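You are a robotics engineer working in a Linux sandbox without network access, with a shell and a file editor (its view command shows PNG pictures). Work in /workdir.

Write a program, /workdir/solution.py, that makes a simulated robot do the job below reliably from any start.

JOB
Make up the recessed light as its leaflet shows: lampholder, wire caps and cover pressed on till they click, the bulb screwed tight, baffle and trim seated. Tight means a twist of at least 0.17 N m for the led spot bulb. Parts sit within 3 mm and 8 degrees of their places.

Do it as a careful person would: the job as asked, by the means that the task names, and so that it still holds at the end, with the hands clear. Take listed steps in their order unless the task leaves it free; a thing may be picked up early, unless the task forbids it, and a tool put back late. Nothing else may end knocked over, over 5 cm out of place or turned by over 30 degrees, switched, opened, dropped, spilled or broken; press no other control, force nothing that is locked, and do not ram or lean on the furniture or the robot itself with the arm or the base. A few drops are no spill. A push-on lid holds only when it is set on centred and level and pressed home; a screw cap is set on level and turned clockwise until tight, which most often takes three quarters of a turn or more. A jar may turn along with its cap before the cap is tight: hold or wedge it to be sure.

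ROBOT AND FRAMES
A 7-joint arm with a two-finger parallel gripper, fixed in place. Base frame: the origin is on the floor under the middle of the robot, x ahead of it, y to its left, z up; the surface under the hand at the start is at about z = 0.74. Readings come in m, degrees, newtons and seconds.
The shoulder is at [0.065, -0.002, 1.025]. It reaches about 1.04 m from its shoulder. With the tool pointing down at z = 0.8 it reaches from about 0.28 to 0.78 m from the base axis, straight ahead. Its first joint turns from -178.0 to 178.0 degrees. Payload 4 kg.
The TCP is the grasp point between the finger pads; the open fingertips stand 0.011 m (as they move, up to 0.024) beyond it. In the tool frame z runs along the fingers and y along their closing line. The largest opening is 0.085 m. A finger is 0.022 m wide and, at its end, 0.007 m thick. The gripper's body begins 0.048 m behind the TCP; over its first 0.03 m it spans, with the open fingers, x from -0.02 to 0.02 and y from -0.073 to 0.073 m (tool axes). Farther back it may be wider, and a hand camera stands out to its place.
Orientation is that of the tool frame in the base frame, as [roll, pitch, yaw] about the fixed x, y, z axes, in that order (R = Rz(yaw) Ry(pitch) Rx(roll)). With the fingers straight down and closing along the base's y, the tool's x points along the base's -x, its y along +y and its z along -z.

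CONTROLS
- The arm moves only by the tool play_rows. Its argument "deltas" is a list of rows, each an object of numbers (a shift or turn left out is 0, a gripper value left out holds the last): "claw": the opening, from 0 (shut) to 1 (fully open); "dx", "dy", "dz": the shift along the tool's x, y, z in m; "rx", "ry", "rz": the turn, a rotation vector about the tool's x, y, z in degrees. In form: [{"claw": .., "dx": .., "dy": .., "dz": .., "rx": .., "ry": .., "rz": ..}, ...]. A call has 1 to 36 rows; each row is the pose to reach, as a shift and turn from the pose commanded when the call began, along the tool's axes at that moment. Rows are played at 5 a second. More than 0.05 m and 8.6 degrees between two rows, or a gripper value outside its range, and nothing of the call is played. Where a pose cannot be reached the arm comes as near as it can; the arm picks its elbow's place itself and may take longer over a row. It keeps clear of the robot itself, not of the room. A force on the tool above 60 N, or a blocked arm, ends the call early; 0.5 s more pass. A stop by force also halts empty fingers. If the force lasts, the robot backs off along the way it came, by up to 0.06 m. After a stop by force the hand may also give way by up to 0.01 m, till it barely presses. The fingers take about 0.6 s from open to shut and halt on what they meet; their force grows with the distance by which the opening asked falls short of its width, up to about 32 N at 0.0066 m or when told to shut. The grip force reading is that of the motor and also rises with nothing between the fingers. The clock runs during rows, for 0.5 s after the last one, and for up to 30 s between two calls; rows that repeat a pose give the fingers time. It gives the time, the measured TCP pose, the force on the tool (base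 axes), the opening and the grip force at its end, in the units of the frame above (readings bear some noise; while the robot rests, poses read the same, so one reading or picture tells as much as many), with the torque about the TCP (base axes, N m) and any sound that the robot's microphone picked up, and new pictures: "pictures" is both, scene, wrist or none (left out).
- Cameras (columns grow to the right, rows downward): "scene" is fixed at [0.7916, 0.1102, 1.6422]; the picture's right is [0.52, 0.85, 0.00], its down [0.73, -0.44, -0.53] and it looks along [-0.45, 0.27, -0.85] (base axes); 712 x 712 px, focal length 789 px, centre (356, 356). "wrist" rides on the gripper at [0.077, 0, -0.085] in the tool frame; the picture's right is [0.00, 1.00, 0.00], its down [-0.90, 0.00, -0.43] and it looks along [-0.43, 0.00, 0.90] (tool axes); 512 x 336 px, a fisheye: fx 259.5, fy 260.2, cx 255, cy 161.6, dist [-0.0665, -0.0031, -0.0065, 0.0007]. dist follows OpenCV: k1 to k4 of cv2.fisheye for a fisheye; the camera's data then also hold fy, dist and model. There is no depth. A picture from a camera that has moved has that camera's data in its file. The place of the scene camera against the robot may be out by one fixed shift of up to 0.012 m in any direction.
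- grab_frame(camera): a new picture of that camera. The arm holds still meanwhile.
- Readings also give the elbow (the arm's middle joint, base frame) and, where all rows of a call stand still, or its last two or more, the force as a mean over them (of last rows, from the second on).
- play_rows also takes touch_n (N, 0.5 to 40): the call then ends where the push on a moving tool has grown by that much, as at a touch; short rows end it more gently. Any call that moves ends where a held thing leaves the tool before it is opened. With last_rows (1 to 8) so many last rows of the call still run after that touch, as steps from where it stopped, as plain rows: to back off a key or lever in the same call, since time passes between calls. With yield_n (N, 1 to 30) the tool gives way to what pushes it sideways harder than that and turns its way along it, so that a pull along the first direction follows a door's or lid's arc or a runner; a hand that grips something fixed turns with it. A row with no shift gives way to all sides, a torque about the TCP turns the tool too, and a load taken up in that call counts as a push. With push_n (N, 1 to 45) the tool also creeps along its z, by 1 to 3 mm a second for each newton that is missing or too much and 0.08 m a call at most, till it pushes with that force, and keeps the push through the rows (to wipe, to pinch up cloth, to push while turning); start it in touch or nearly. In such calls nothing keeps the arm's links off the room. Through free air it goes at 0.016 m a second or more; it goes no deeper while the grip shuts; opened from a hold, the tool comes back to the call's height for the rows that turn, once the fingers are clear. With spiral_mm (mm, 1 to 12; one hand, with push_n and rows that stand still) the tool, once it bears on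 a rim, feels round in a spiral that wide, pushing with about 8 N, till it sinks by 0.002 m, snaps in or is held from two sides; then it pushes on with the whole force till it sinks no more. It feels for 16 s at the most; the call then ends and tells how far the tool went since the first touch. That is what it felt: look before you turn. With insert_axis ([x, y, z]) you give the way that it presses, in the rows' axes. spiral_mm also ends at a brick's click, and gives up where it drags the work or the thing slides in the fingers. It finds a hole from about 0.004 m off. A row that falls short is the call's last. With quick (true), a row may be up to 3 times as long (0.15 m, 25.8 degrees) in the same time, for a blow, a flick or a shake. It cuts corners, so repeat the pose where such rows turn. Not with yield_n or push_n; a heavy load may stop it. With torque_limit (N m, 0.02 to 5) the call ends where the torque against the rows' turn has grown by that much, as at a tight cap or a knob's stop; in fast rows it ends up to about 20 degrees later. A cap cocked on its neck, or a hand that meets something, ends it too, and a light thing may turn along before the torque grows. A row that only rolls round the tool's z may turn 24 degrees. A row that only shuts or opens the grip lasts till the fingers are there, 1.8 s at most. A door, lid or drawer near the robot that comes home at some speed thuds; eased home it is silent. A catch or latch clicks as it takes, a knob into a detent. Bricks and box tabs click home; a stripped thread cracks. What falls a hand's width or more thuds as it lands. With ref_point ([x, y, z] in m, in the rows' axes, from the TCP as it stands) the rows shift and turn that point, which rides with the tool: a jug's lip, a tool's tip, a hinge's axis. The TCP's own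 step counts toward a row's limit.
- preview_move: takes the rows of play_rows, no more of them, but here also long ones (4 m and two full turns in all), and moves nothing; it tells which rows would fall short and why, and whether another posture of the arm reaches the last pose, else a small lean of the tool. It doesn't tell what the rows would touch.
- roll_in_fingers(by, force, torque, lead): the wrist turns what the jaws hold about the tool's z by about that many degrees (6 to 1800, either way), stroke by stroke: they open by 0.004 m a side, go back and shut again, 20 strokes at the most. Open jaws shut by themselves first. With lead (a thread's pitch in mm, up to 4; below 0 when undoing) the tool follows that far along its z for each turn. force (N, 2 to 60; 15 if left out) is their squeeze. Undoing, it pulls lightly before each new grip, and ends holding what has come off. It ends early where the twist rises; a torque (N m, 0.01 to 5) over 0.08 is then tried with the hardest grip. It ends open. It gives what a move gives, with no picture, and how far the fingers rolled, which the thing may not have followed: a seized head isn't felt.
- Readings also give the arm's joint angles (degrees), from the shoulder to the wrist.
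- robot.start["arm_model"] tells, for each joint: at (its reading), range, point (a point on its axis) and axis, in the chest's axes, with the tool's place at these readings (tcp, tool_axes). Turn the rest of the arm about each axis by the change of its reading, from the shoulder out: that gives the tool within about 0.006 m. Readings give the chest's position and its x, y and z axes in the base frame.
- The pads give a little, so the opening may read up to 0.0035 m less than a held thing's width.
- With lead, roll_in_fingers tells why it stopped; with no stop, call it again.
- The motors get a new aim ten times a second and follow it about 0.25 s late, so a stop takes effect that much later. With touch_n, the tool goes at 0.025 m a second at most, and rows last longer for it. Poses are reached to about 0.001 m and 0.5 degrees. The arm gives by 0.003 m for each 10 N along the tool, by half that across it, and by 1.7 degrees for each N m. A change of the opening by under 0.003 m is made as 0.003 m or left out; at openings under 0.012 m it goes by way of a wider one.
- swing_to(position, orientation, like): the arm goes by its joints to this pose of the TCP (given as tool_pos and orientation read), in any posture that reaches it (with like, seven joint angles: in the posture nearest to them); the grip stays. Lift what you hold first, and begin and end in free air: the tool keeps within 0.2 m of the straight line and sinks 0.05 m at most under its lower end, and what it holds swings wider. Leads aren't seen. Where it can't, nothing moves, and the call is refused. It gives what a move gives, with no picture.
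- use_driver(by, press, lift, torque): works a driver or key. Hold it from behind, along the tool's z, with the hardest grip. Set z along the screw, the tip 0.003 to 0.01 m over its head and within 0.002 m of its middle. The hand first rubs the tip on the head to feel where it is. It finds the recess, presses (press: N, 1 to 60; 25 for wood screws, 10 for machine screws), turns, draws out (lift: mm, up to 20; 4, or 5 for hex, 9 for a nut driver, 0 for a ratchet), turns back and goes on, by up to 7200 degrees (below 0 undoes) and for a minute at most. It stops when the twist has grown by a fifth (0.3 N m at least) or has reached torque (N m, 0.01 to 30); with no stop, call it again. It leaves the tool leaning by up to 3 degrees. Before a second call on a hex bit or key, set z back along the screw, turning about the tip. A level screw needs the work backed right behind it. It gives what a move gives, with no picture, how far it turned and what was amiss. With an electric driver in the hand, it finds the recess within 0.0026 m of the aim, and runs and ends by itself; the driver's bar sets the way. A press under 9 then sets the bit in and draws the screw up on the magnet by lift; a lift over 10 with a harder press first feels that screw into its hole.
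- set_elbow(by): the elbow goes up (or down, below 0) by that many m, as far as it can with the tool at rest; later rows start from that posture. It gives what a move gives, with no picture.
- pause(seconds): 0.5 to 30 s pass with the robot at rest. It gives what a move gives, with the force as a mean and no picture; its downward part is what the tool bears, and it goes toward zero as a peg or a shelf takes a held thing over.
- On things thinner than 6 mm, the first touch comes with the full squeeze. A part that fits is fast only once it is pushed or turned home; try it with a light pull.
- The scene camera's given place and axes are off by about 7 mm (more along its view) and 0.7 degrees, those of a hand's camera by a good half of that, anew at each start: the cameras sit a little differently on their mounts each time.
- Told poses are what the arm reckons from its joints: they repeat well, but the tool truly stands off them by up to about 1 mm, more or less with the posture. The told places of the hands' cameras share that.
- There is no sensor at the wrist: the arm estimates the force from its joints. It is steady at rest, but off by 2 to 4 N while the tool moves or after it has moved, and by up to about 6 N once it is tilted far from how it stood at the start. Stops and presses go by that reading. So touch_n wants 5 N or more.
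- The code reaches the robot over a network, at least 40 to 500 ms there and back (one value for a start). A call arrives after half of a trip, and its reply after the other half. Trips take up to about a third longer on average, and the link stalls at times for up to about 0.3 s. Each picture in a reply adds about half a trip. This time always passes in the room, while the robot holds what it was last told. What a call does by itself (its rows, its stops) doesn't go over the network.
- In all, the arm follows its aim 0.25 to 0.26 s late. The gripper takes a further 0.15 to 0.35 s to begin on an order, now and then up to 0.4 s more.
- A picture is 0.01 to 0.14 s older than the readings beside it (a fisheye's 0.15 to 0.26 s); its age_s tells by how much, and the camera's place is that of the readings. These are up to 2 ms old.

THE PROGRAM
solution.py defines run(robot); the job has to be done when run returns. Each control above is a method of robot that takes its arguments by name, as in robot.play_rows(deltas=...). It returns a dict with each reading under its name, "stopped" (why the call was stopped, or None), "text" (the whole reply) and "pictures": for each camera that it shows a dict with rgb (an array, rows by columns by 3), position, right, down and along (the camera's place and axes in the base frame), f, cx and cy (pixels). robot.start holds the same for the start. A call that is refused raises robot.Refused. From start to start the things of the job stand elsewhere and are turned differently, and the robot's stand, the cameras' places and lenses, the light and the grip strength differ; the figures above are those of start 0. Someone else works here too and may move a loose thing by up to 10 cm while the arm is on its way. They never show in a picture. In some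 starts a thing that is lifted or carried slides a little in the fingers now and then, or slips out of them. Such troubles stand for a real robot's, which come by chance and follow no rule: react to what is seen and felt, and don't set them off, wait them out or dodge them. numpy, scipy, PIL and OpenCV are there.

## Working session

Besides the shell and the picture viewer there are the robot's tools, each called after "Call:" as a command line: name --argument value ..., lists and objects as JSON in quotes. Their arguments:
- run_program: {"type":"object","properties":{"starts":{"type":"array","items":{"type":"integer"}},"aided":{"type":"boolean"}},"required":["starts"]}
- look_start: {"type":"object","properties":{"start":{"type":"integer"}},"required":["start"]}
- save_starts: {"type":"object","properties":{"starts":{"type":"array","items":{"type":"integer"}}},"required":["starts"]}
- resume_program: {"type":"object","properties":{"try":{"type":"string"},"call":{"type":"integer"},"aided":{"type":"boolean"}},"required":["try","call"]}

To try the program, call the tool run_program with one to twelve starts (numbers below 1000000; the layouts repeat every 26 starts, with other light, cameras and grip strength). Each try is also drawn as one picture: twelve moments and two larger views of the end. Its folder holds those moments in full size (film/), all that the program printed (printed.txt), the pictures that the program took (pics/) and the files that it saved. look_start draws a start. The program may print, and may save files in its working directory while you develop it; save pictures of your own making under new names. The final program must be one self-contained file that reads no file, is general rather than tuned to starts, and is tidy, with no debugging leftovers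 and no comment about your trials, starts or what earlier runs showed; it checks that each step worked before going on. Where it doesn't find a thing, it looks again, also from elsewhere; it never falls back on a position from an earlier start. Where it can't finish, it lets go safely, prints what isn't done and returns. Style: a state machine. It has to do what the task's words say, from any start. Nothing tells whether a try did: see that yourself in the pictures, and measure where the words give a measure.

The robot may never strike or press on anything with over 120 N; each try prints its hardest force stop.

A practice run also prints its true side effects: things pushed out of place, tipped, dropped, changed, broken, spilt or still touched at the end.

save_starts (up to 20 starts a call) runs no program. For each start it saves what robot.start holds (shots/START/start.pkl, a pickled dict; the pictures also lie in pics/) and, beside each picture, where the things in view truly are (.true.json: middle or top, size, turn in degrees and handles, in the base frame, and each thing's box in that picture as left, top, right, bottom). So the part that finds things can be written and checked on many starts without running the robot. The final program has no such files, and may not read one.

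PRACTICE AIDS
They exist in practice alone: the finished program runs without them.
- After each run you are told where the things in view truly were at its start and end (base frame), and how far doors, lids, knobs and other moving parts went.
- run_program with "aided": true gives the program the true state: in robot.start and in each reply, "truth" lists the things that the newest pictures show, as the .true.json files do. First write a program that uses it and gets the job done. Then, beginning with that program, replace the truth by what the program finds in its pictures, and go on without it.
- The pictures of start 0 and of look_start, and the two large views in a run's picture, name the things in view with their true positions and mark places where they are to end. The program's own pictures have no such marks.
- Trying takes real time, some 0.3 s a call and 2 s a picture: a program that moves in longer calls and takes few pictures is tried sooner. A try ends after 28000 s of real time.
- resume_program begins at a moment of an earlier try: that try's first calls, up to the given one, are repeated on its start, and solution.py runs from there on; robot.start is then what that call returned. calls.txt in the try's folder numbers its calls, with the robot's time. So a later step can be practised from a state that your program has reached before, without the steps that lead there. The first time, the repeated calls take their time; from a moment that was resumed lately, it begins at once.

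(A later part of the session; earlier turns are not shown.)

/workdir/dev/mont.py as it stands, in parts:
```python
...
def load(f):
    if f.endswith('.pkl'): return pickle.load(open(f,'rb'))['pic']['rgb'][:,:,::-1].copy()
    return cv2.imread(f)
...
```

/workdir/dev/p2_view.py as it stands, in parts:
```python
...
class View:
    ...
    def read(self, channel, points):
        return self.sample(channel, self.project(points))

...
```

```bash
cd /workdir; cat dev/p2_view.py
```

```text
# ---------------------------------------------------------------- the hand

CAMERA_AT = np.array([0.077, 0.0, -0.085])
CAMERA_LEAN = 25.5
FULL_OPEN = 0.085


def fingertip(width):
    """How far the fingertips stand beyond the TCP at an opening."""
    return float(np.interp(width, [0.0, 0.02, 0.038, 0.05, 0.06, 0.07, 0.085],
                           [0.024, 0.0245, 0.0238, 0.0225, 0.0205, 0.0175, 0.011]))


def hand_boxes(width):
    """The gripper as boxes in the tool frame: (low corner, high corner) each."""
    half, tip = width / 2, fingertip(width)
    outer = np.interp(width, [0.0, 0.05, 0.085], [0.063, 0.069, 0.075])
    middle = (half + 0.027 + outer) / 2
    finger = [((-0.011, half, tip - 0.038), (0.011, half + 0.007, tip)),
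              ((-0.008, half + 0.007, tip - 0.042), (0.008, half + 0.013, tip - 0.007)),
              ((-0.016, half, tip - 0.055), (0.016, half + 0.027, tip - 0.040)),
              ((-0.020, max(half - 0.015, 0), tip - 0.072), (0.020, middle + 0.004, tip - 0.055)),
              ((-0.020, 0.0, -0.098), (0.020, outer, tip - 0.072))]
    mirrored = [((lo[0], -hi[1], lo[2]), (hi[0], -lo[1], hi[2])) for lo, hi in finger]
    body = [((-0.038, -0.038, -0.27), (0.038, 0.038, -0.103)),
            ((-0.057, -0.018, -0.125), (-0.03, 0.018, -0.083)),
            ((0.064, -0.014, -0.122), (0.099, 0.014, -0.088)),
            ((0.03, -0.047, -0.172), (0.082, 0.047, -0.14))]
    return np.array(finger + mirrored + body)


# ---------------------------------------------------------------- pictures

class View:
    """One picture of the hand camera. `mount` is the turn and shift that corrects its told pose."""

    def __init__(self, picture, tool, width, mount):
        self.rgb = picture["rgb"].astype(np.float32)
        u, _, vt = np.linalg.svd(np.column_stack([picture[k] for k in ("right", "down", "along")]))
        self.told = Pose(np.array(picture["position"]), u @ vt)
        self.focal = np.array([picture["f"], picture["fy"]])
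        self.centre = np.array([picture["cx"], picture["cy"]])
        self.dist = np.array(picture["dist"])
        self.tool, self.width = tool, width
        self.remount(mount)
        self.table = self.table_colour()
        red, green, blue = cv2.split(self.rgb / self.table)
        self.channels = {"red": red, "blue": blue, "light": (red + green + blue) / 3, "warm": red - blue,
                         "orange": red - (green + blue) / 2, "yellow": green - blue}

    def remount(self, mount):
        self.eye = self.told @ Pose(mount[3:], turn(mount[:3]))

    def table_colour(self):
        """The bare wood's colour in this picture, which all colours are compared with."""
        pixels = np.mgrid[4:self.rgb.shape[1]:6, 4:self.rgb.shape[0]:6].reshape(2, -1).T
        colours = self.rgb[pixels[:, 1], pixels[:, 0]] + 1
        red, green, blue = colours.T
        wood = (red > 1.08 * blue) & (red < 2.1 * blue) & (red < 1.45 * green) & (red > 80)
        if wood.sum() < 50:
            return np.array([190, 160, 130], np.float32)
        wood &= green >= np.percentile(green[wood], 40)
        return np.median(colours[wood], axis=0)

    def bend(self, theta):
        return theta * np.polyval([*self.dist[::-1], 1.0], theta ** 2)

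    def project(self, points):
        c = (points - self.eye.p) @ self.eye.R
        r = np.maximum(np.hypot(c[..., 0], c[..., 1]), 1e-9)
        theta = np.minimum(np.arctan2(r, c[..., 2]), 1.3)
        return c[..., :2] * (self.bend(theta) / r)[..., None] * self.focal + self.centre

    def sample(self, channel, pixels):
        pixels = pixels.astype(np.float32)
        flat = pixels.reshape(-1, pixels.shape[-2], 2)
        values = cv2.remap(self.channels[channel], flat, None, cv2.INTER_LINEAR, borderMode=cv2.BORDER_REPLICATE)
        return values.reshape(pixels.shape[:-1])

    def read(self, channel, points):
        return self.sample(channel, self.project(points))

    def shows(self, points, slack=0.003):
        """Which points lie in the picture with no part of the gripper in front of them."""
        pixels = self.project(points)
        height, width = self.rgb.shape[:2]
        seen = ((pixels[..., 1] > 3) & (pixels[..., 1] < height - 12)
                & (np.linalg.norm(pixels - self.centre, axis=-1) < width / 2 - 10))
        into_tool = self.tool.inverse()
        eye = into_tool(self.eye.p).astype(np.float32)
        ray = (into_tool(points[seen]) - eye + 1e-9).astype(np.float32)
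        free = np.ones(len(ray), bool)
        for low, high in hand_boxes(self.width)[:10].astype(np.float32):
            a, b = (low - slack - eye) / ray, (high + slack - eye) / ray
            enter, leave = np.minimum(a, b).max(1), np.maximum(a, b).min(1)
            free &= (enter > leave) | (enter > 1)
        seen[seen] = free
        return seen


def viewpoint(target, distance, yaw, pitch=0.0, aim=12.0):
    """The tool pose that shows a target at a distance, `aim` degrees above the picture's middle."""
    R = tool_down(yaw, pitch)
    a = np.radians(CAMERA_LEAN - aim)
    return Pose(target - R @ (CAMERA_AT + distance * np.array([-np.sin(a), 0, np.cos(a)])), R)


# ---------------------------------------------------------------- shapes and their fit to pictures

def circle(radius, z, n=48):
    return radius * heading(np.arange(n) * 360 / n) + z * UP


def lathe(*profile):
    return np.vstack([circle(radius, z) for radius, z in profile])


def rectangle(hx, hy, z, x=0.0):
    return np.array([[x - hx, -hy, z], [x + hx, -hy, z], [x + hx, hy, z], [x - hx, hy, z]])


def block(hx, hy, height):
    return np.vstack([rectangle(hx, hy, 0), rectangle(hx, hy, height)])


# The outline of the convex hull of `points`. `inside` is +1 where the channel is higher inside it.
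# An edge with `facing` is flat and shows from that side of the shape (+1: its top) only.
Edge = namedtuple("Edge", "points channel inside facing samples", defaults=(0, 48))


class Shape:
    """A thing's edges, with the origin in the middle of the end that goes down."""

    def __init__(self, name, height, edges, hull=None):
        self.name, self.height, self.edges = name, height, edges
        self.hull = edges[0].points if hull is None else hull
        self.middle = UP * height / 2


def outline(edge, eye):
    """Evenly spread points of an edge as seen from the eye, and a step along the edge at each."""
    ray = edge.points - eye
    along = unit(ray.mean(0))
    if edge.facing and along[2] * edge.facing > -0.15:
        return None
    across = unit(np.cross(along, np.eye(3)[np.argmin(np.abs(along))]))
    flat = ray @ np.column_stack([across, np.cross(along, across)]) / np.maximum(ray @ along, 1e-3)[:, None]
    order = cv2.convexHull(flat.astype(np.float32), returnPoints=False)[:, 0]
    order = np.r_[order, order[0]]
    length = np.r_[0, np.cumsum(np.linalg.norm(np.diff(flat[order], axis=0), axis=1))]
    at = (np.arange(edge.samples) + 0.5) / edge.samples * length[-1]
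    points, ahead = (np.column_stack([np.interp(s, length, c) for c in edge.points[order].T])
                     for s in (at, at + length[-1] * 1e-3))
    return points, ahead - points


Match = namedtuple("Match", "view points pixels normals found")


def match_edges(shape, pose, view, reach, slack):
    """For each visible point on the shape's edges, the best picture edge within `reach` pixels."""
    parts = []
    steps = np.arange(-reach - 2, reach + 2.01, 0.5)
    for edge in shape.edges:
        seen = outline(edge, pose.inverse()(view.eye.p))
        if seen is None:
            continue
        points, step = seen
        pixels = view.project(pose(points))
        tangent = unit(view.project(pose(points + step)) - pixels)
        normals = tangent[:, ::-1] * (1, -1)
        normals *= np.sign((normals * (pixels - pixels.mean(0))).sum(1))[:, None]
        grid = pixels[:, None] + steps[:, None] * normals[:, None]
        profile = np.mean([view.sample(edge.channel, grid + k * tangent[:, None]) for k in (-1, 0, 1)], axis=0)
        light = view.sample("light", grid).mean(1, keepdims=True)
        slope = -2 * edge.inside * gaussian_filter1d(profile, 1.4, axis=1, order=1) / (light + 0.15)
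        best = 4 + np.argmax((slope * (1 - 0.4 * (steps / reach) ** 2))[:, 4:-4], axis=1)
        rows = np.arange(len(best))
        for _ in range(2):
            best += np.argmax([slope[rows, best + k] for k in (-1, 0, 1)], axis=0) - 1
        before, peak, after = (slope[rows, best + k] for k in (-1, 0, 1))
        offset = steps[best] + 0.25 * np.clip((before - after) / np.minimum(before - 2 * peak + after, -1e-9), -1, 1)
        found = (peak > 0.025) & (peak >= before) & (peak >= after)
        keep = view.shows(pose(points), slack)
        parts.append([a[keep] for a in (points, pixels + offset[:, None] * normals, normals, found)])
    return Match(view, *(np.concatenate(column) for column in zip(*parts))) if parts else None


def misses(matches, pose):
    """How many pixels each matched picture edge lies off the shape's edge."""
    return np.concatenate([((m.view.project(pose(m.points)) - m.pixels) * m.normals).sum(1) for m in matches])


def solve(residuals, x, weights, scale):
    """A few robust Gauss-Newton steps, with a pull of the unknowns (in units of their spread) to zero."""
    for _ in range(2):
        r = residuals(x)
        J = np.column_stack([(residuals(x + 1e-3 * e) - r) / 1e-3 for e in np.eye(len(x))])
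        for _ in range(3):
            w = weights / (1 + (r / scale) ** 2)
            dx = -np.linalg.solve(J.T @ (J * w[:, None]) + np.eye(len(x)), J.T @ (w * r) + x)
            x, r = x + dx, r + J @ dx
    return x


ON_TABLE = (0.05, 0.05, 0, 0, 0, 60)
Fit = namedtuple("Fit", "pose quality")


def fit(shape, guess, views, spread=ON_TABLE, axes=np.eye(3), reaches=(6, 3, 2), slack=0.003):
    """Moves a shape onto its edges in the views. `spread`: how far it may shift and turn along `axes`.

    The quality is the share of its visible edge that the pictures bear out."""
    spread = np.array(spread, float)
    free = spread > 0
    pivot = guess(shape.middle)

    def moved(x):
        change = np.zeros(6)
        change[free] = x * spread[free]
        return guess.turned(turn(axes @ change[3:]), pivot).shifted(axes @ change[:3])

    x = np.zeros(free.sum())
    for reach in reaches:
        matches = [m for m in (match_edges(shape, moved(x), view, reach, slack) for view in views) if m]
        found = np.concatenate([m.found for m in matches] + [np.zeros(0, bool)])
        if found.sum() < 10:
            return Fit(guess, 0.0)
        x = solve(lambda x: misses(matches, moved(x)), x, found * 1.0, max(0.6, reach / 4))
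    borne_out = found & (np.abs(misses(matches, moved(x))) < 1.0)
    return Fit(moved(x), borne_out.sum() / max(len(found), 0.5 * sum(e.samples for e in shape.edges)))


def fit_with_mount(shape, guess, views):
    """Fits a fixed, level shape to several views together with the camera's place on the hand."""
    spread = np.array([0.6, 0.6, 0.6, 0.005, 0.005, 0.005, 0.05, 0.05, 20])

    def moved(x):
        change = x * spread
        for view in views:
            view.remount(change[:6])
        return guess.turned(turn(UP * change[8]), guess.p).shifted([change[6], change[7], 0])

    x = np.zeros(9)
    for reach in (16, 12, 8, 5, 3, 2, 2):
        matches = [m for m in (match_edges(shape, moved(x), view, reach, 0.003) for view in views) if m]
        found = np.concatenate([m.found for m in matches])
        x = solve(lambda x: misses(matches, moved(x)), x, found * 0.5, max(0.6, reach / 4))
    quality = np.mean(found & (np.abs(misses(matches, moved(x))) < 1.0))
    return Fit(moved(x), quality), (x * spread)[:6]


# ---------------------------------------------------------------- the things of the job (m)

# The housing's frame: on the table under the can's middle, x toward the splice box.
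PLATE_TOP, CAN_FLOOR, SEAT_TOP, CAN_TOP, CAN_BORE = 0.019, 0.022, 0.0305, 0.090, 0.063
BOX_AT, BOX_TOP, BOX_HX, BOX_HY = 0.1185, 0.063, 0.025, 0.053
WIRE_PITCH, WIRE_TIP, WIRE_SHOULDER = 0.033, 0.051, 0.040

HOUSING = Shape("housing", 0.0, [Edge(circle(CAN_BORE, CAN_TOP, 120), "light", -1, 1, 96),
                                 Edge(rectangle(BOX_HX, BOX_HY, BOX_TOP, BOX_AT), "light", -1, 1, 80),
                                 Edge(circle(0.0236, SEAT_TOP), "light", 1, 1, 32)])
STAND = Shape("stand", 0.020, [Edge(block(0.028, 0.028, 0.020), "yellow", 1),
                               Edge(circle(0.0138, 0.020), "red", -1, 1)])
HOLDER = Shape("lampholder", 0.038, [Edge(lathe((0.019, 0), (0.019, 0.038)), "blue", 1),
                                     Edge(circle(0.0134, 0.038), "blue", -1, 1)])
BULB_BODY = lathe((0.013, 0.023), (0.0253, 0.047), (0.0253, 0.064), (0.024, 0.066))
BULB = Shape("bulb", 0.066, [Edge(BULB_BODY, "blue", 1, 0, 64), Edge(circle(0.021, 0.066), "yellow", 1, 1, 32)],
             np.vstack([BULB_BODY, lathe((0.011, 0), (0.013, 0.002))]))
CAP = Shape("wire cap", 0.019, [Edge(lathe((0.0064, 0), (0.007, 0.0008), (0.007, 0.0175), (0.006, 0.019)), "orange", 1)])
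COVER = Shape("cover", 0.011, [Edge(block(0.030, 0.058, 0.011), "red", -1, 0, 64),
                               Edge(rectangle(0.0185, 0.0083, 0.011), "yellow", 1, 1, 32)])
BAFFLE = Shape("baffle", 0.037, [Edge(lathe((0.035, 0), (0.067, 0.023), (0.067, 0.025), (0.064, 0.037)), "red", -1, 0, 72),
                                 Edge(circle(0.0333, 0.001), "red", 1, 1)])
TRIM = Shape("trim", 0.018, [Edge(lathe((0.075, 0.014), (0.075, 0.017)), "blue", 1, 0, 72),
                             Edge(circle(0.0525, 0.018), "blue", -1, 1, 56)],
             lathe((0.058, 0), (0.075, 0.014), (0.075, 0.018)))
# The leaflet's frame: on the table under the middle of its front edge, y toward its back.
LEAFLET_SLOPE = 0.5
LEAFLET = Shape("leaflet", 0.265, [], np.array([[x, z * LEAFLET_SLOPE, z] for x in (-0.21, 0.21) for z in (0, 0.265)]))
```

```bash
cd /workdir; cat dev/p2b_find.py; cat dev/p3_arm.py
```

```text
# ---------------------------------------------------------------- finding things in one picture

class Plan:
    """A picture redrawn as seen from straight above, true to scale at one height."""

    STEP = 0.002

    def __init__(self, view, z, half=0.42):
        eye = view.eye.p
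        half = min(half, 1.1 * (eye[2] - z))
        span = np.arange(-half, half, self.STEP)
        x, y = np.meshgrid(eye[0] + span, eye[1] + span)
        self.view, self.points = view, np.stack([x, y, 0 * x + z], axis=-1)
        self.pixels = view.project(self.points)
        coarse = view.shows(self.points[::3, ::3]).astype(np.uint8)
        self.seen = cv2.resize(coarse, x.shape, interpolation=cv2.INTER_NEAREST) > 0

    def channel(self, name):
        return self.view.sample(name, self.pixels)

    def offsets(self, radius):
        span = np.arange(-int(radius / self.STEP) - 2, int(radius / self.STEP) + 3) * self.STEP
        return np.meshgrid(span, span)

    def mean(self, image, inner, outer):
        """The mean of an image over a ring round each point."""
        r = np.hypot(*self.offsets(outer))
        ring = (r >= inner) & (r <= outer)
        return cv2.filter2D((image * self.seen).astype(np.float32), -1, ring / ring.sum())

    def round_edge(self, name, radius, inside):
        """The share of a circle round each point that is an edge, with the channel higher or lower inside."""
        image = cv2.GaussianBlur(np.log(self.channel(name) + 0.1), (0, 0), 0.8)
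        gy, gx = np.gradient(image)
        weight = self.seen / (np.hypot(gx, gy) + 0.02)
        dx, dy = self.offsets(radius)
        r = np.maximum(np.hypot(dx, dy), 1e-6)
        ring = np.exp(-0.5 * ((r - radius) / self.STEP) ** 2)
        ring *= -inside / ring.sum() / r
        return sum(cv2.filter2D((g * weight).astype(np.float32), -1, ring * d) for g, d in ((gx, dx), (gy, dy)))

    def peaks(self, score, least, count, apart=0.02):
        score, found = np.where(self.seen, score, 0), []
        while len(found) < count and score.max() > least:
            point = self.points.reshape(-1, 3)[np.argmax(score)]
            found.append(at_height(point, TABLE))
            score[np.linalg.norm(self.points - point, axis=-1) < apart] = 0
        return found


def best_fit(shape, guesses, view, **options):
    """The best of several guesses: each is tried quickly, the best three fully."""
    if len(guesses) > 3:
        tried = [fit(shape, guess, [view], **{**options, "reaches": (6,)}) for guess in guesses]
        guesses = [f.pose for f in sorted(tried, key=lambda f: -f.quality)[:3]]
    return max((fit(shape, guess, [view], **options) for guess in guesses), key=lambda f: f.quality)


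def lying(shape, middle, yaw, rise=0.0):
    """A round part on its side, its top end toward yaw and raised by `rise` degrees."""
    R = turn(UP * yaw) @ turn([0, 90 - rise, 0])
    pose = Pose(middle - R @ shape.middle, R)
    return pose.shifted(UP * (TABLE - pose(shape.hull)[:, 2].min()))


def median_of(view, channel, points):
    seen = view.shows(points, 0.0)
    return float(np.median(view.read(channel, points)[seen])) if seen.any() else np.nan


def find_housing(view):
    plan = Plan(view, TABLE + CAN_TOP)
    dark = plan.channel("red") < 0.62
    score = plan.round_edge("light", CAN_BORE, -1) * plan.mean(dark, 0, 0.055) * plan.mean(dark, 0, 0.02)
    fits = []
    for centre in plan.peaks(score, 0.15, 2):
        guesses = [level(centre, yaw) for yaw in range(0, 360, 4)]
        box = rectangle(0.8 * BOX_HX, 0.9 * BOX_HY, BOX_TOP, BOX_AT)
        box = np.vstack([box, (box + box.mean(0)) / 2])
        light = [view.read("red", g(box)).mean() + 1 - view.shows(g(box)).mean() for g in guesses]
        fits.append(best_fit(HOUSING, [guesses[k] for k in np.argsort(light)[:8]], view))
    return fits


def find_stand(view):
    plan = Plan(view, TABLE + STAND.height)
    score = plan.round_edge("red", 0.0138, -1) * plan.mean(plan.channel("yellow") > 0.06, 0.016, 0.027)
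    fits = [best_fit(STAND, [level(p, yaw) for yaw in range(0, 90, 15)], view) for p in plan.peaks(score, 0.25, 2)]
    return [f for f in fits if median_of(view, "red", f.pose(circle(0.008, STAND.height))) < 0.65]


def find_trim(view):
    plan = Plan(view, TABLE + TRIM.height)
    score = plan.round_edge("blue", 0.075, 1) + plan.round_edge("blue", 0.0525, -1)
    fits = [fit(TRIM, level(p), [view]) for p in plan.peaks(score, 0.5, 2)]
    return [f for f in fits if median_of(view, "blue", f.pose(circle(0.064, TRIM.height))) > 1.05]


def find_baffle(view):
    plan = Plan(view, TABLE + 0.015)
    light = plan.channel("red")
    score = plan.mean(light < 0.4, 0.04, 0.062) * plan.mean(light > 0.45, 0, 0.022)
    return [fit(BAFFLE, level(p), [view], reaches=(12, 6, 3, 2)) for p in plan.peaks(score, 0.4, 1)]


def white_blobs(view, z, inner, outer):
    plan = Plan(view, z)
    blue = plan.channel("blue")
    white = (blue > 1.12) & (plan.channel("warm") < -0.15)
    return plan.peaks(plan.mean(white, 0, inner) - plan.mean(white, outer, outer + 0.012), 0.35, 3, 0.035)


def find_holder(view):
    plan = Plan(view, TABLE + HOLDER.height)
    score = plan.round_edge("blue", 0.019, 1) + plan.round_edge("blue", 0.0134, -1)
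    fits = [fit(HOLDER, level(p), [view]) for p in plan.peaks(score, 0.5, 3)]
    return [f for f in fits if median_of(view, "blue", f.pose(circle(0.0165, HOLDER.height))) > 1.05]


def find_bulb(view):
    fits = []
    for p in white_blobs(view, TABLE + 0.025, 0.02, 0.036):
        guesses = [lying(BULB, p - 0.008 * heading(yaw), yaw, 16) for yaw in range(0, 360, 20)]
        fits.append(best_fit(BULB, guesses, view, reaches=(10, 6, 3, 2)))
    return fits


def find_caps(view):
    plan = Plan(view, TABLE + 0.008)
    red = plan.channel("red")
    orange = (plan.channel("orange") > 0.36 * red) & (plan.channel("yellow") < 0.45 * red) & (red > 0.5)
    score = plan.mean(orange, 0, 0.007) - 2 * plan.mean(orange, 0.017, 0.026)
    return [best_fit(CAP, [lying(CAP, p, yaw) for yaw in (0, 60, 120)], view, reaches=(4, 2, 2))
            for p in plan.peaks(score, 0.4, 5, 0.014)]


def find_cover(view):
    plan = Plan(view, TABLE + COVER.height)
    yellow = plan.channel("yellow")
    score = plan.mean(yellow > 0.4, 0, 0.016) * plan.mean(plan.channel("warm") < -0.03, 0.021, 0.029)
    return [best_fit(COVER, [level(p, yaw) for yaw in range(0, 180, 12)], view) for p in plan.peaks(score, 0.12, 2)]


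FINDERS = {STAND: find_stand, HOLDER: find_holder, BULB: find_bulb, CAP: find_caps,
           COVER: find_cover, BAFFLE: find_baffle, TRIM: find_trim}


def find_leaflet(views, housing):
    """The leaflet's pose: where its lower part is grey paper and the strip round it is wood."""
    xs, zs = np.linspace(-0.195, 0.195, 9), (0.012, 0.03, 0.06)
    paper = np.array([[x, 0.008 * LEAFLET_SLOPE, 0.008] for x in xs]
                     + [[x, z * LEAFLET_SLOPE, z] for x in (-0.2, 0.2) for z in zs])
    wood = np.array([[x, -0.008, 0] for x in xs] + [[x, z * LEAFLET_SLOPE, z] for x in (-0.225, 0.225) for z in zs])
    x, y = np.meshgrid(np.arange(-0.3, 0.35, 0.01), np.arange(0.12, 0.4, 0.007))
    shifts = np.stack([x, y, 0 * x], axis=-1).reshape(-1, 1, 3)
    best = (-np.inf, None)
    for yaw in range(-21, 22, 3):
        score = 0
        for points, sign in ((paper, -1), (wood, 1)):
            world = housing(shifts + level([0, 0, 0], yaw)(points))
            for view in views:
                pixels = view.project(world)
                warmth = view.sample("warm", pixels) / (view.sample("light", pixels) + 0.1)
                inside = (pixels[..., 1] > 0) & (pixels[..., 1] < view.centre[1] + 30)
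                score = score + sign * (np.clip(warmth + 0.16, -0.1, 0.1) * inside).sum(1)
        if score.max() > best[0]:
            best = (score.max(), housing @ level(shifts[np.argmax(score), 0], yaw))
    return best[1]


# ---------------------------------------------------------------- room to move

class Solid(namedtuple("Solid", "pose hx hy radius top wall", defaults=(0.0,))):
    """An upright prism with a rounded rectangle for its plan; with `wall`, only its wall of that thickness."""

    def gap(self, points):
        q = np.abs((points - self.pose.p) @ self.pose.R[:, :2]) - (self.hx, self.hy)
        side = np.linalg.norm(np.maximum(q, 0), axis=-1) + np.minimum(q.max(-1), 0) - self.radius
        if self.wall:
            side = np.abs(side + self.wall / 2) - self.wall / 2
        above = points[..., 2] - self.top
        return np.hypot(np.maximum(side, 0), np.maximum(above, 0)) + np.minimum(np.maximum(side, above), 0)


def solids_of(shape, pose):
    """What a thing puts in the hand's way."""
    if shape is HOUSING:
        box = pose @ level([BOX_AT, 0, 0])
        return [Solid(pose @ level([0.035, 0, 0]), 0.125, 0.079, 0, TABLE + PLATE_TOP),
                Solid(pose, 0, 0, CAN_BORE + 0.003, TABLE + CAN_TOP, 0.003),
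                Solid(pose, 0, 0, 0.0236, TABLE + SEAT_TOP, 0.004),
                Solid(box, BOX_HX + 0.002, BOX_HY + 0.002, 0, TABLE + BOX_TOP, 0.002)]
    if shape is LEAFLET:
        return [Solid(pose @ level([0, 0.1 + 0.5 * rise * LEAFLET_SLOPE, 0]), 0.22, 0.11 - 0.5 * rise * LEAFLET_SLOPE,
                      0, TABLE + rise + 0.045) for rise in np.arange(0, LEAFLET.height, 0.045)]
    points = pose(shape.hull)
    top = points[:, 2].max()
    if shape in (STAND, COVER) or abs(pose.axis[2]) < 0.9:
        centre, size, yaw = cv2.minAreaRect(points[:, :2].astype(np.float32) * 1000)
        outer = Solid(level(at_height(centre, 0) / 1000, yaw), size[0] / 2000, size[1] / 2000, 0, top)
        return [outer]
    return [Solid(level(pose(shape.middle)), 0, 0, np.linalg.norm(shape.hull[:, :2], axis=1).max(), top)]


@lru_cache(maxsize=64)
def hand_points(millimetres):
    """Points all over the gripper's surface, closest together on the fingers."""
    points = []
    for low, high in hand_boxes(millimetres / 1000):
        spacing = 0.004 if high[2] > 0 else 0.009 if high[2] > -0.08 else 0.02
        lines = [np.linspace(a, b, int(np.ceil((b - a) / spacing)) + 1) for a, b in zip(low, high)]
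        grid = np.stack(np.meshgrid(*lines), axis=-1).reshape(-1, 3)
        points.append(grid[(np.isclose(grid, low) | np.isclose(grid, high)).any(1)])
    return np.vstack(points)


def hand(width):
    return hand_points(int(round(width * 1000)))


def clearance(points, poses, solids, ample=0.03):
    """For each pose, the least gap between the points that ride on it and the solids."""
    if not len(poses):
        return np.zeros(0)
    world = (points @ np.array([pose.R.T for pose in poses]) + np.array([pose.p for pose in poses])[:, None])
    least = np.full(len(poses), ample)
    for solid in solids:
        span = np.hypot(solid.hx, solid.hy) + solid.radius + ample
        near = ((world[..., 2] < solid.top + ample) & (np.abs(world[..., 0] - solid.pose.p[0]) < span)
                & (np.abs(world[..., 1] - solid.pose.p[1]) < span))
        np.minimum.at(least, np.nonzero(near)[0], solid.gap(world[near]))
    return least


def between(a, b, count):
    """Poses on the straight way from a to b, both included."""
    twist = Rotation.from_matrix(b.R @ a.R.T).as_rotvec(degrees=True)
    return [Pose(a.p + k * (b.p - a.p), turn(k * twist) @ a.R) for k in np.linspace(0, 1, count)]


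# ---------------------------------------------------------------- the arm

class Fault(Exception):
    """A step did not work out; the job goes on from a fresh look."""


CRUISE = TABLE + 0.135
TABLE_TOP = Solid(level([0, 0, 0]), 2.0, 2.0, 0, TABLE)


class Arm:
    """Moves the tool, keeping the hand, the arm and what it holds clear of the known solids."""

    def __init__(self, robot):
        self.robot = robot
        self.kin = Kinematics(robot.start)
        self.mount = np.zeros(6)
        self.solids = []
        self.load = np.zeros((0, 3))
        self.note(robot.start)

    def note(self, reply):
        LOG(reply)
        self.reply = reply
        self.pose = Pose(np.array(reply["tool_pos"]),
                         Rotation.from_euler("xyz", reply["orientation"], degrees=True).as_matrix())
        self.joints = np.array(reply["joint angles"])
        self.width = reply["grip_width"]
        self.force = np.array(reply["force"])
        return reply

    def look(self, name=""):
        reply = self.robot.grab_frame(camera="wrist")
        SAVE(name, reply, self)
        return View(reply["pictures"]["wrist"], self.pose, self.width, self.mount)

    def set_opening(self, width):
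        return self.note(self.robot.play_rows(deltas=[{"claw": float(np.clip(width / FULL_OPEN, 0, 1))}]))

    def rows(self, goal, step):
        relative = self.pose.inverse() @ goal
        distance, angle = self.pose.apart(goal)
        change = np.r_[relative.p, Rotation.from_matrix(relative.R).as_rotvec(degrees=True)]
        count = max(1, int(np.ceil(max(distance / step, angle / 6))))
        return [dict(zip(("dx", "dy", "dz", "rx", "ry", "rz"), (change * k / count).tolist()))
                for k in range(1, count + 1)]

    def line(self, goal, step=0.025, **options):
        """Goes straight to the goal, `step` m a row, unless something stops it."""
        for _ in range(6):
            rows = self.rows(goal, step)
            self.note(self.robot.play_rows(deltas=(rows + rows[-1:])[:36], **options))
            if len(rows) <= 36 or self.reply["stopped"]:
                break
        return self.reply

    def go(self, goal, step=0.025):
        """A straight move through free air, which has to arrive."""
        for _ in range(3):
            if self.line(goal, step)["stopped"]:
                raise Fault("a move was stopped: " + self.reply["stopped"])
            distance, angle = self.pose.apart(goal)
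            if distance < 0.004 and angle < 2:
                return
        raise Fault("a pose was out of reach")

    def settle(self, goal, step=0.015):
        """Like go, to a fraction of a millimetre."""
        self.go(goal, step)
        for _ in range(2):
            distance, angle = self.pose.apart(goal)
            if distance > 0.0004 or angle > 0.3:
                self.go(goal, step)

    def body(self):
        return np.vstack([hand(self.width), self.load])

    def links_clear(self, postures):
        """For each posture, whether the arm from the elbow to the wrist stays off the solids."""
        joints = self.kin.forward(postures)[2]
        points = np.concatenate([joints[:, 3:6] + k * (joints[:, 4:7] - joints[:, 3:6]) for k in (0, 0.5, 1)], axis=1)
        return np.min([solid.gap(points).min(1) for solid in self.solids + [TABLE_TOP]], axis=0) > 0.07

    def ease(self, poses):
        """For each pose, the margin in degrees with which the arm can hold it (below 0: it can't), and how."""
        postures, margin = self.kin.postures([pose.p for pose in poses], [pose.R for pose in poses])
        radius = np.array([np.hypot(*(pose.p - self.kin.foot)[:2]) for pose in poses])
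        return np.where(self.links_clear(postures) & (radius > 0.18), margin, -99.0), postures

    def can_follow(self, goal):
        """Whether the joints can follow the straight way to the goal from where they are."""
        distance, angle = self.pose.apart(goal)
        q = self.joints[None]
        for pose in between(self.pose, goal, 2 + int(max(distance / 0.04, angle / 10)))[1:]:
            q, arrived = self.kin.descend(q, pose.p[None], pose.R[None], 4, False)
            if not arrived[0] or self.kin.margin(q)[0] < 6 or not self.links_clear(q)[0]:
                return False
        return np.abs(q - self.ease([goal])[1]).max() < 25

    def way_is_clear(self, way, body):
        """Whether the way keeps 2 cm off everything, or at least comes no nearer than its ends."""
        gaps = clearance(body, way, self.solids + [TABLE_TOP])
        return gaps.min() >= min(0.02, gaps[0], gaps[-1]) - 0.0005

    def aloft(self, pose, body, extra=0.0):
        """A pose of the same attitude over everything on the table, drawn in if the reach asks for it."""
        rise = max(0.0, CRUISE + extra - pose(body)[:, 2].min())
        inward = unit(at_height(self.kin.foot - pose.p, 0))
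        options = [pose.shifted(UP * rise + inward * k) for k in (0, 0.02, -0.03, 0.04, -0.06, 0.07, 0.1, 0.15, 0.2)]
        margin = self.ease(options)[0]
        good = [clear and m for clear, m in zip(clearance(body, options, self.solids) >= 0.02, np.clip(margin, -1, 10))]
        return options[int(np.argmax(good))]

    def swing_is_clear(self, start, goal, body):
        postures = start + np.linspace(0, 1, 25)[:, None] * (goal - start)
        way = [Pose(p, R) for p, R in zip(*self.kin.forward(postures)[:2])]
        lowest = min(pose(body)[:, 2].min() for pose in way)
        return lowest > CRUISE - 0.015 and self.way_is_clear(way, body) and self.links_clear(postures).all()

    def swing(self, goal):
        posture = self.ease([goal])[1][0]
        try:
            self.note(self.robot.swing_to(
                position=goal.p.tolist(), like=posture.tolist(),
                orientation=Rotation.from_matrix(goal.R).as_euler("xyz", degrees=True).tolist()))
        except self.robot.Refused as refusal:
            NOTE("refused", refusal)
            return False
        if self.reply["stopped"]:
            raise Fault("a swing was stopped: " + self.reply["stopped"])
        return True

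    def rise(self, extra=0.0):
        goal = self.aloft(self.pose, self.body(), extra)
        if self.pose.apart(goal)[0] > 0.003:
            self.go(goal)

    def travel(self, goal):
        """Takes the tool to the goal: straight if that is free, else over the top of everything."""
        body = self.body()
        if self.way_is_clear(between(self.pose, goal, 16), body) and self.can_follow(goal):
            return self.go(goal)
        for extra in (0.0, 0.04, 0.08):
            start, end = self.aloft(self.pose, body, extra), self.aloft(goal, body, extra)
            if self.swing_is_clear(*self.ease([start, end])[1], body):
                self.rise(extra)
                if self.swing(end):
                    return self.go(goal)
        self.rise(0.04)
        for place in (self.pose.p, goal.p):
            side = bearing(place - self.kin.foot)
            self.swing(Pose(self.kin.foot + 0.45 * heading(side) + UP * (TABLE + 0.33), tool_down(side)))
        if not self.swing(self.aloft(goal, body, 0.04)):
            raise Fault("the arm found no way to a pose")
        return self.go(goal)

    def pick_viewpoint(self, target, distance, yaws=range(0, 360, 20), off=(0, 0, 0)):
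        """A reachable pose with the camera over the target (or aside by `off`), near to the present posture."""
        poses, slant = [], []
        for yaw in yaws:
            for pitch, aim in ((0, 14), (12, 14), (25, 14), (25, 0), (40, 14), (50, 14), (-15, 14)):
                poses.append(viewpoint(target, distance, yaw, pitch, aim).shifted(np.asarray(off)))
                slant.append(abs(CAMERA_LEAN - aim - pitch))
        margin, postures = self.ease(poses)
        gaps = clearance(self.body(), poses, self.solids + [TABLE_TOP])
        cost = (np.array(slant) + 0.08 * np.abs(postures - self.joints).max(1) + 2 * np.maximum(20 - margin, 0)
                + 1000 * ((margin < 8) | (gaps < 0.02)))
        return poses[np.argmin(cost)] if cost.min() < 1000 else None
```

```bash
cd /workdir; cat dev/dbg.py dev/lib.py dev/x1.py dev/mk.sh dev/mont.py; grep '##' runs/007_start*/log.txt; ls runs/007_start0
```

```text
import pickle as _pk
_n = [0]
def LOG(reply, tag=""):
    keep = [l for l in reply["text"].split("\n") if not l.startswith(("chest", "elbow", "joints allow"))]
    open("log.txt", "a").write(tag + " | ".join(keep).replace("joint angles","q").replace("orientation","o").replace("tool_pos","p").replace("grip_","") + "\n")
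def NOTE(*a):
    with np.printoptions(precision=4, suppress=True, linewidth=200):
        open("log.txt", "a").write("## " + " ".join(("%.4f" % x if isinstance(x, float) else str(x)) for x in a) + "\n")
def SAVE(name, reply, arm):
    _n[0] += 1
    pic = list(reply["pictures"].values())[0]
    f = f"v{_n[0]:03d}_{name.replace(' ','')}.pkl"
    NOTE("pic", f)
    _pk.dump(dict(pic=pic, p=arm.pose.p, R=arm.pose.R, mount=arm.mount.copy(), width=arm.width, truth=reply.get("truth")), open(f, "wb"))
import pickle,glob,sys,os,time
_D=os.path.dirname(os.path.abspath(__file__))
for _f in ('p1_geom.py','p2_view.py','p2b_find.py'): exec(compile(open(f'{_D}/{_f}').read(),f'{_D}/{_f}','exec'))
from mont import mont
np.set_printoptions(precision=4,suppress=True,linewidth=160)
def loadv(f,mount=None):
    d=pickle.load(open(f,'rb')); v=View(d['pic'],Pose(d['p'],d['R']),d.get('width',0.085),d.get('mount',np.zeros(6)) if mount is None else mount); v.d=d; v.name=os.path.basename(f); return v
def startv(i):
    s=pickle.load(open(f'/workdir/shots/{i}/start.pkl','rb'))
    return View(s['pictures']['wrist'],Pose(np.array(s['tool_pos']),Rotation.from_euler('xyz',s['orientation'],degrees=True).as_matrix()),0.085,np.zeros(6))
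def bgr(v,gamma=1): return (255*(np.clip(v.rgb,0,255)/255)**gamma).astype(np.uint8)[:,:,::-1].copy()
def draw(v,items,sc=1,gamma=0.8,crop=None):
    im=cv2.resize(bgr(v,gamma),None,fx=sc,fy=sc,interpolation=cv2.INTER_CUBIC)
    for it in items:
        sh,pose=it[:2]; col=it[3] if len(it)>3 else (0,255,0)
        for e in sh.edges:
            o=outline(e,pose.inverse()(v.eye.p))
            if o is None: continue
            for p,s in zip(v.project(pose(o[0])),v.shows(pose(o[0]),0)):
                q=((p+.5)*sc-.5).round().astype(int); cv2.rectangle(im,tuple(q),tuple(q+(sc>1.5)),col if s else (0,0,255),-1)
        if len(it)>2 and it[2]: cv2.putText(im,it[2],tuple((v.project(pose.p)*sc).astype(int)),0,0.45,(255,0,0),1)
    if crop is not None:
        c=(v.project(crop[0])*sc).astype(int); h=crop[1]
        im=cv2.getRectSubPix(im,(2*h,2*h),(float(c[0]),float(c[1])))
    return im

def run(robot):
    a=Arm(robot)
    c=robot.start['pictures']['scene']
    hit=c['position']+c['along']*(TABLE-c['position'][2])/c['along'][2]
    az=bearing(hit-a.kin.foot)
    offs=[-39,-13,13] 
    if bearing(a.pose.p-a.kin.foot)>az-13: offs=offs[::-1]
    a.go(Pose(at_height(a.pose.p,max(a.pose.p[2],1.09)),a.pose.R))
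    V=[]
    for o in offs:
        a.swing(viewpoint(a.kin.foot+0.5*heading(az+o)+TABLE*UP,0.46,az+o,CAMERA_LEAN,0)); V.append(a.look('survey'))
    H=max((f for v in V for f in find_housing(v)),key=lambda f:f.quality).pose
    L=find_leaflet(V,H)
    a.solids=solids_of(HOUSING,H)+solids_of(LEAFLET,L)
    side=bearing(H.p-a.kin.foot)
    for off,tgt,d in ((-135,[0.05,0,0.07],0.23),(-45,[0.10,0,0.06],0.19),(45,[0.02,0,0.08],0.2),(135,[0.06,0,0.06],0.23)):
        vp=a.pick_viewpoint(H(tgt),d,[side+off+k for k in (-20,0,20)])
        if vp is None: print('no housing view',off); continue
        a.travel(vp); V.append(a.look('housing'))
    f,a.mount=fit_with_mount(HOUSING,H,V)
    NOTE('H',f.pose.p,bearing(f.pose.R[:,0]),f.quality,a.mount)
    T=[t for t in robot.start['truth'] if 'leaflet' not in t['name']]
    a.solids.append(Solid(level([0,0,0]),2,2,0,TABLE+0.05))
    for t in sorted(T,key=lambda t:bearing(np.array(t['centre'])-a.kin.foot)):
        vp=a.pick_viewpoint(np.array(t['centre']),0.2) or a.pick_viewpoint(np.array(t['centre']),0.26)
        if vp is None: print('no view',t['name']); continue
        a.travel(vp); a.look(t['name'].split()[-1])
cd /workdir; cat dev/p1_geom.py dev/p2_view.py dev/p2b_find.py dev/p3_arm.py dev/dbg.py "$@" > solution.py; python3 -c "import ast;ast.parse(open('solution.py').read())"
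import sys,pickle,cv2,numpy as np
def load(f):
    if f.endswith('.pkl'): return pickle.load(open(f,'rb'))['pic']['rgb'][:,:,::-1].copy()
    return cv2.imread(f)
def mont(ims,cols,out,sc=1,labels=None):
    ims=[cv2.resize(i,None,fx=sc,fy=sc,interpolation=cv2.INTER_CUBIC if sc>=1 else cv2.INTER_AREA) for i in ims]
    h=max(i.shape[0] for i in ims); w=max(i.shape[1] for i in ims)
    rows=(len(ims)+cols-1)//cols
    M=np.zeros((rows*h,cols*w,3),np.uint8)
    for k,i in enumerate(ims):
        y,x=k//cols*h,k%cols*w
        M[y:y+i.shape[0],x:x+i.shape[1]]=i
        if labels: cv2.putText(M,str(labels[k]),(x+3,y+14),0,0.5,(0,255,0),1)
    cv2.imwrite(out,M)
if __name__=='__main__':
    cols=int(sys.argv[1]); sc=float(sys.argv[2]); fs=sys.argv[3:]
    mont([load(f) for f in fs],cols,'/tmp/m.png',sc,[f.split('/')[-1] for f in fs])
runs/007_start0/log.txt:## pic v001_survey.pkl
runs/007_start0/log.txt:## pic v002_survey.pkl
runs/007_start0/log.txt:## pic v003_survey.pkl
runs/007_start0/log.txt:## pic v004_housing.pkl
runs/007_start0/log.txt:## pic v005_housing.pkl
runs/007_start0/log.txt:## pic v006_housing.pkl
runs/007_start0/log.txt:## pic v007_housing.pkl
runs/007_start0/log.txt:## H [0.3599 0.5205 0.74  ] -0.0786 0.9494 [0.1211 0.0404 0.0126 0.0019 0.0052 0.0084]
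runs/007_start0/log.txt:## pic v008_cap.pkl
runs/007_start0/log.txt:## pic v009_bulb.pkl
runs/007_start0/log.txt:## pic v010_cap.pkl
runs/007_start0/log.txt:## pic v011_cover.pkl
runs/007_start0/log.txt:## pic v012_cap.pkl
runs/007_start0/log.txt:## pic v013_lampholder.pkl
runs/007_start0/log.txt:## pic v014_baffle.pkl
runs/007_start0/log.txt:## pic v015_ring.pkl
runs/007_start3/log.txt:## pic v001_survey.pkl
runs/007_start3/log.txt:## pic v002_survey.pkl
runs/007_start3/log.txt:## pic v003_survey.pkl
runs/007_start3/log.txt:## pic v004_housing.pkl
runs/007_start3/log.txt:## pic v005_housing.pkl
runs/007_start3/log.txt:## pic v006_housing.pkl
runs/007_start3/log.txt:## pic v007_housing.pkl
runs/007_start3/log.txt:## H [0.41   0.5368 0.74  ] -45.0177 0.9370 [-0.1374  0.2242 -0.1217  0.0007 -0.0018 -0.0021]
runs/007_start3/log.txt:## pic v008_cap.pkl
runs/007_start3/log.txt:## pic v009_cap.pkl
runs/007_start3/log.txt:## pic v010_cover.pkl
runs/007_start3/log.txt:## pic v011_bulb.pkl
runs/007_start3/log.txt:## pic v012_lampholder.pkl
runs/007_start3/log.txt:## pic v013_cap.pkl
runs/007_start3/log.txt:## pic v014_ring.pkl
runs/007_start3/log.txt:## pic v015_baffle.pkl
runs/007_start6/log.txt:## pic v001_survey.pkl
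runs/007_start6/log.txt:## pic v002_survey.pkl
runs/007_start6/log.txt:## pic v003_survey.pkl
runs/007_start6/log.txt:## pic v004_housing.pkl
runs/007_start6/log.txt:## pic v005_housing.pkl
runs/007_start6/log.txt:## pic v006_housing.pkl
runs/007_start6/log.txt:## pic v007_housing.pkl
runs/007_start6/log.txt:## H [0.4702 0.3902 0.74  ] -90.0059 0.9218 [ 0.5049 -0.1412 -0.2674  0.0022 -0.0034  0.01  ]
runs/007_start6/log.txt:## pic v008_bulb.pkl
runs/007_start6/log.txt:## pic v009_cover.pkl
runs/007_start6/log.txt:## pic v010_lampholder.pkl
runs/007_start6/log.txt:## pic v011_cap.pkl
runs/007_start6/log.txt:## pic v012_cap.pkl
runs/007_start6/log.txt:## pic v013_ring.pkl
runs/007_start6/log.txt:## pic v014_cap.pkl
runs/007_start6/log.txt:## pic v015_baffle.pkl
calls.txt
film
film.png
log.txt
pics
printed.txt
solution.py
v001_survey.pkl
v002_survey.pkl
v003_survey.pkl
v004_housing.pkl
v005_housing.pkl
v006_housing.pkl
v007_housing.pkl
v008_cap.pkl
v009_bulb.pkl
v010_cap.pkl
v011_cover.pkl
v012_cap.pkl
v013_lampholder.pkl
v014_baffle.pkl
v015_ring.pkl
```

View /workdir/start0/pics/000_scene.png

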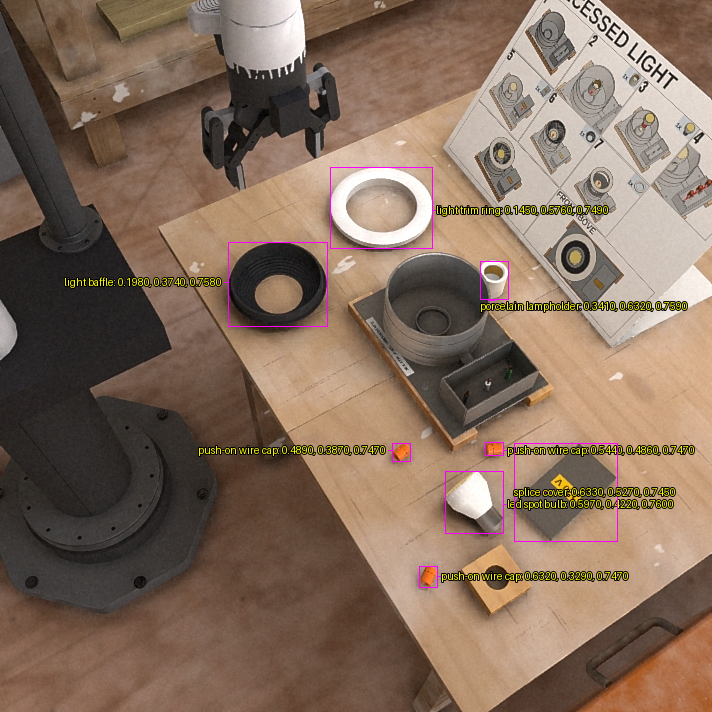

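```bash
cd /workdir; python3 dev/mont.py 3 1 runs/007_start3/v00[4-9]*.pkl runs/007_start3/v01*.pkl; python3 -c "
import pickle
s=pickle.load(open('shots/0/start.pkl','rb'))
print(s.keys())
import json
print(open('start0/pics/000_scene.json').read())
"; ls shots/0 shots/0/pics; cat shots/0/pics/*scene.true.json | head -c 3000
```

```text
dict_keys(['stopped', 'text', 't', 'tool_pos', 'orientation', 'force', 'torque', 'grip_width', 'grip_force', 'joint angles', 'elbow', 'chest position', 'chest axes', 'pictures', 'arm_model'])
{"position": [0.7916, 0.1102, 1.6422], "right": [0.5208, 0.8537, 0.0], "down": [0.7252, -0.4425, -0.5275], "along": [-0.4503, 0.2747, -0.8495], "f": 789.1, "cx": 356.0, "cy": 356.0, "age_s": 0.092}
shots/0:
pics
start.pkl

shots/0/pics:
000_scene.json
000_scene.png
000_scene.true.json
000_wrist.json
000_wrist.png
000_wrist.true.json
{"time_s": 0.0, "things": [{"name": "light baffle", "centre": [0.198, 0.374, 0.758], "size": [0.134, 0.134, 0.037], "yaw": -52.0, "tilt": 0, "foot_top_z": [0.74, 0.777], "box": [228, 242, 327, 326]}, {"name": "light trim ring", "centre": [0.145, 0.576, 0.749], "size": [0.15, 0.15, 0.018], "yaw": -8.0, "tilt": 0, "foot_top_z": [0.74, 0.758], "box": [330, 167, 432, 248]}, {"name": "porcelain lampholder", "centre": [0.341, 0.632, 0.759], "size": [0.038, 0.038, 0.038], "yaw": -124.0, "tilt": 0, "foot_top_z": [0.74, 0.778], "box": [480, 261, 508, 299]}, {"name": "led spot bulb", "centre": [0.597, 0.422, 0.76], "size": [0.05, 0.05, 0.066], "yaw": 10.0, "tilt": 74, "foot_top_z": [0.727, 0.793], "box": [445, 471, 503, 533]}, {"name": "push-on wire cap", "centre": [0.544, 0.486, 0.747], "size": [0.014, 0.014, 0.019], "yaw": -115.0, "tilt": 90, "foot_top_z": [0.74, 0.754], "box": [485, 442, 503, 455]}, {"name": "push-on wire cap",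 "centre": [0.489, 0.387, 0.747], "size": [0.014, 0.014, 0.019], "yaw": 100.0, "tilt": 90, "foot_top_z": [0.74, 0.754], "box": [392, 443, 410, 461]}, {"name": "push-on wire cap", "centre": [0.632, 0.329, 0.747], "size": [0.014, 0.014, 0.019], "yaw": 121.0, "tilt": 90, "foot_top_z": [0.74, 0.754], "box": [419, 566, 437, 587]}, {"name": "splice cover", "centre": [0.633, 0.527, 0.745], "size": [0.06, 0.116, 0.011], "yaw": -171.0, "tilt": 0, "foot_top_z": [0.74, 0.751], "box": [514, 443, 617, 541]}]}
```

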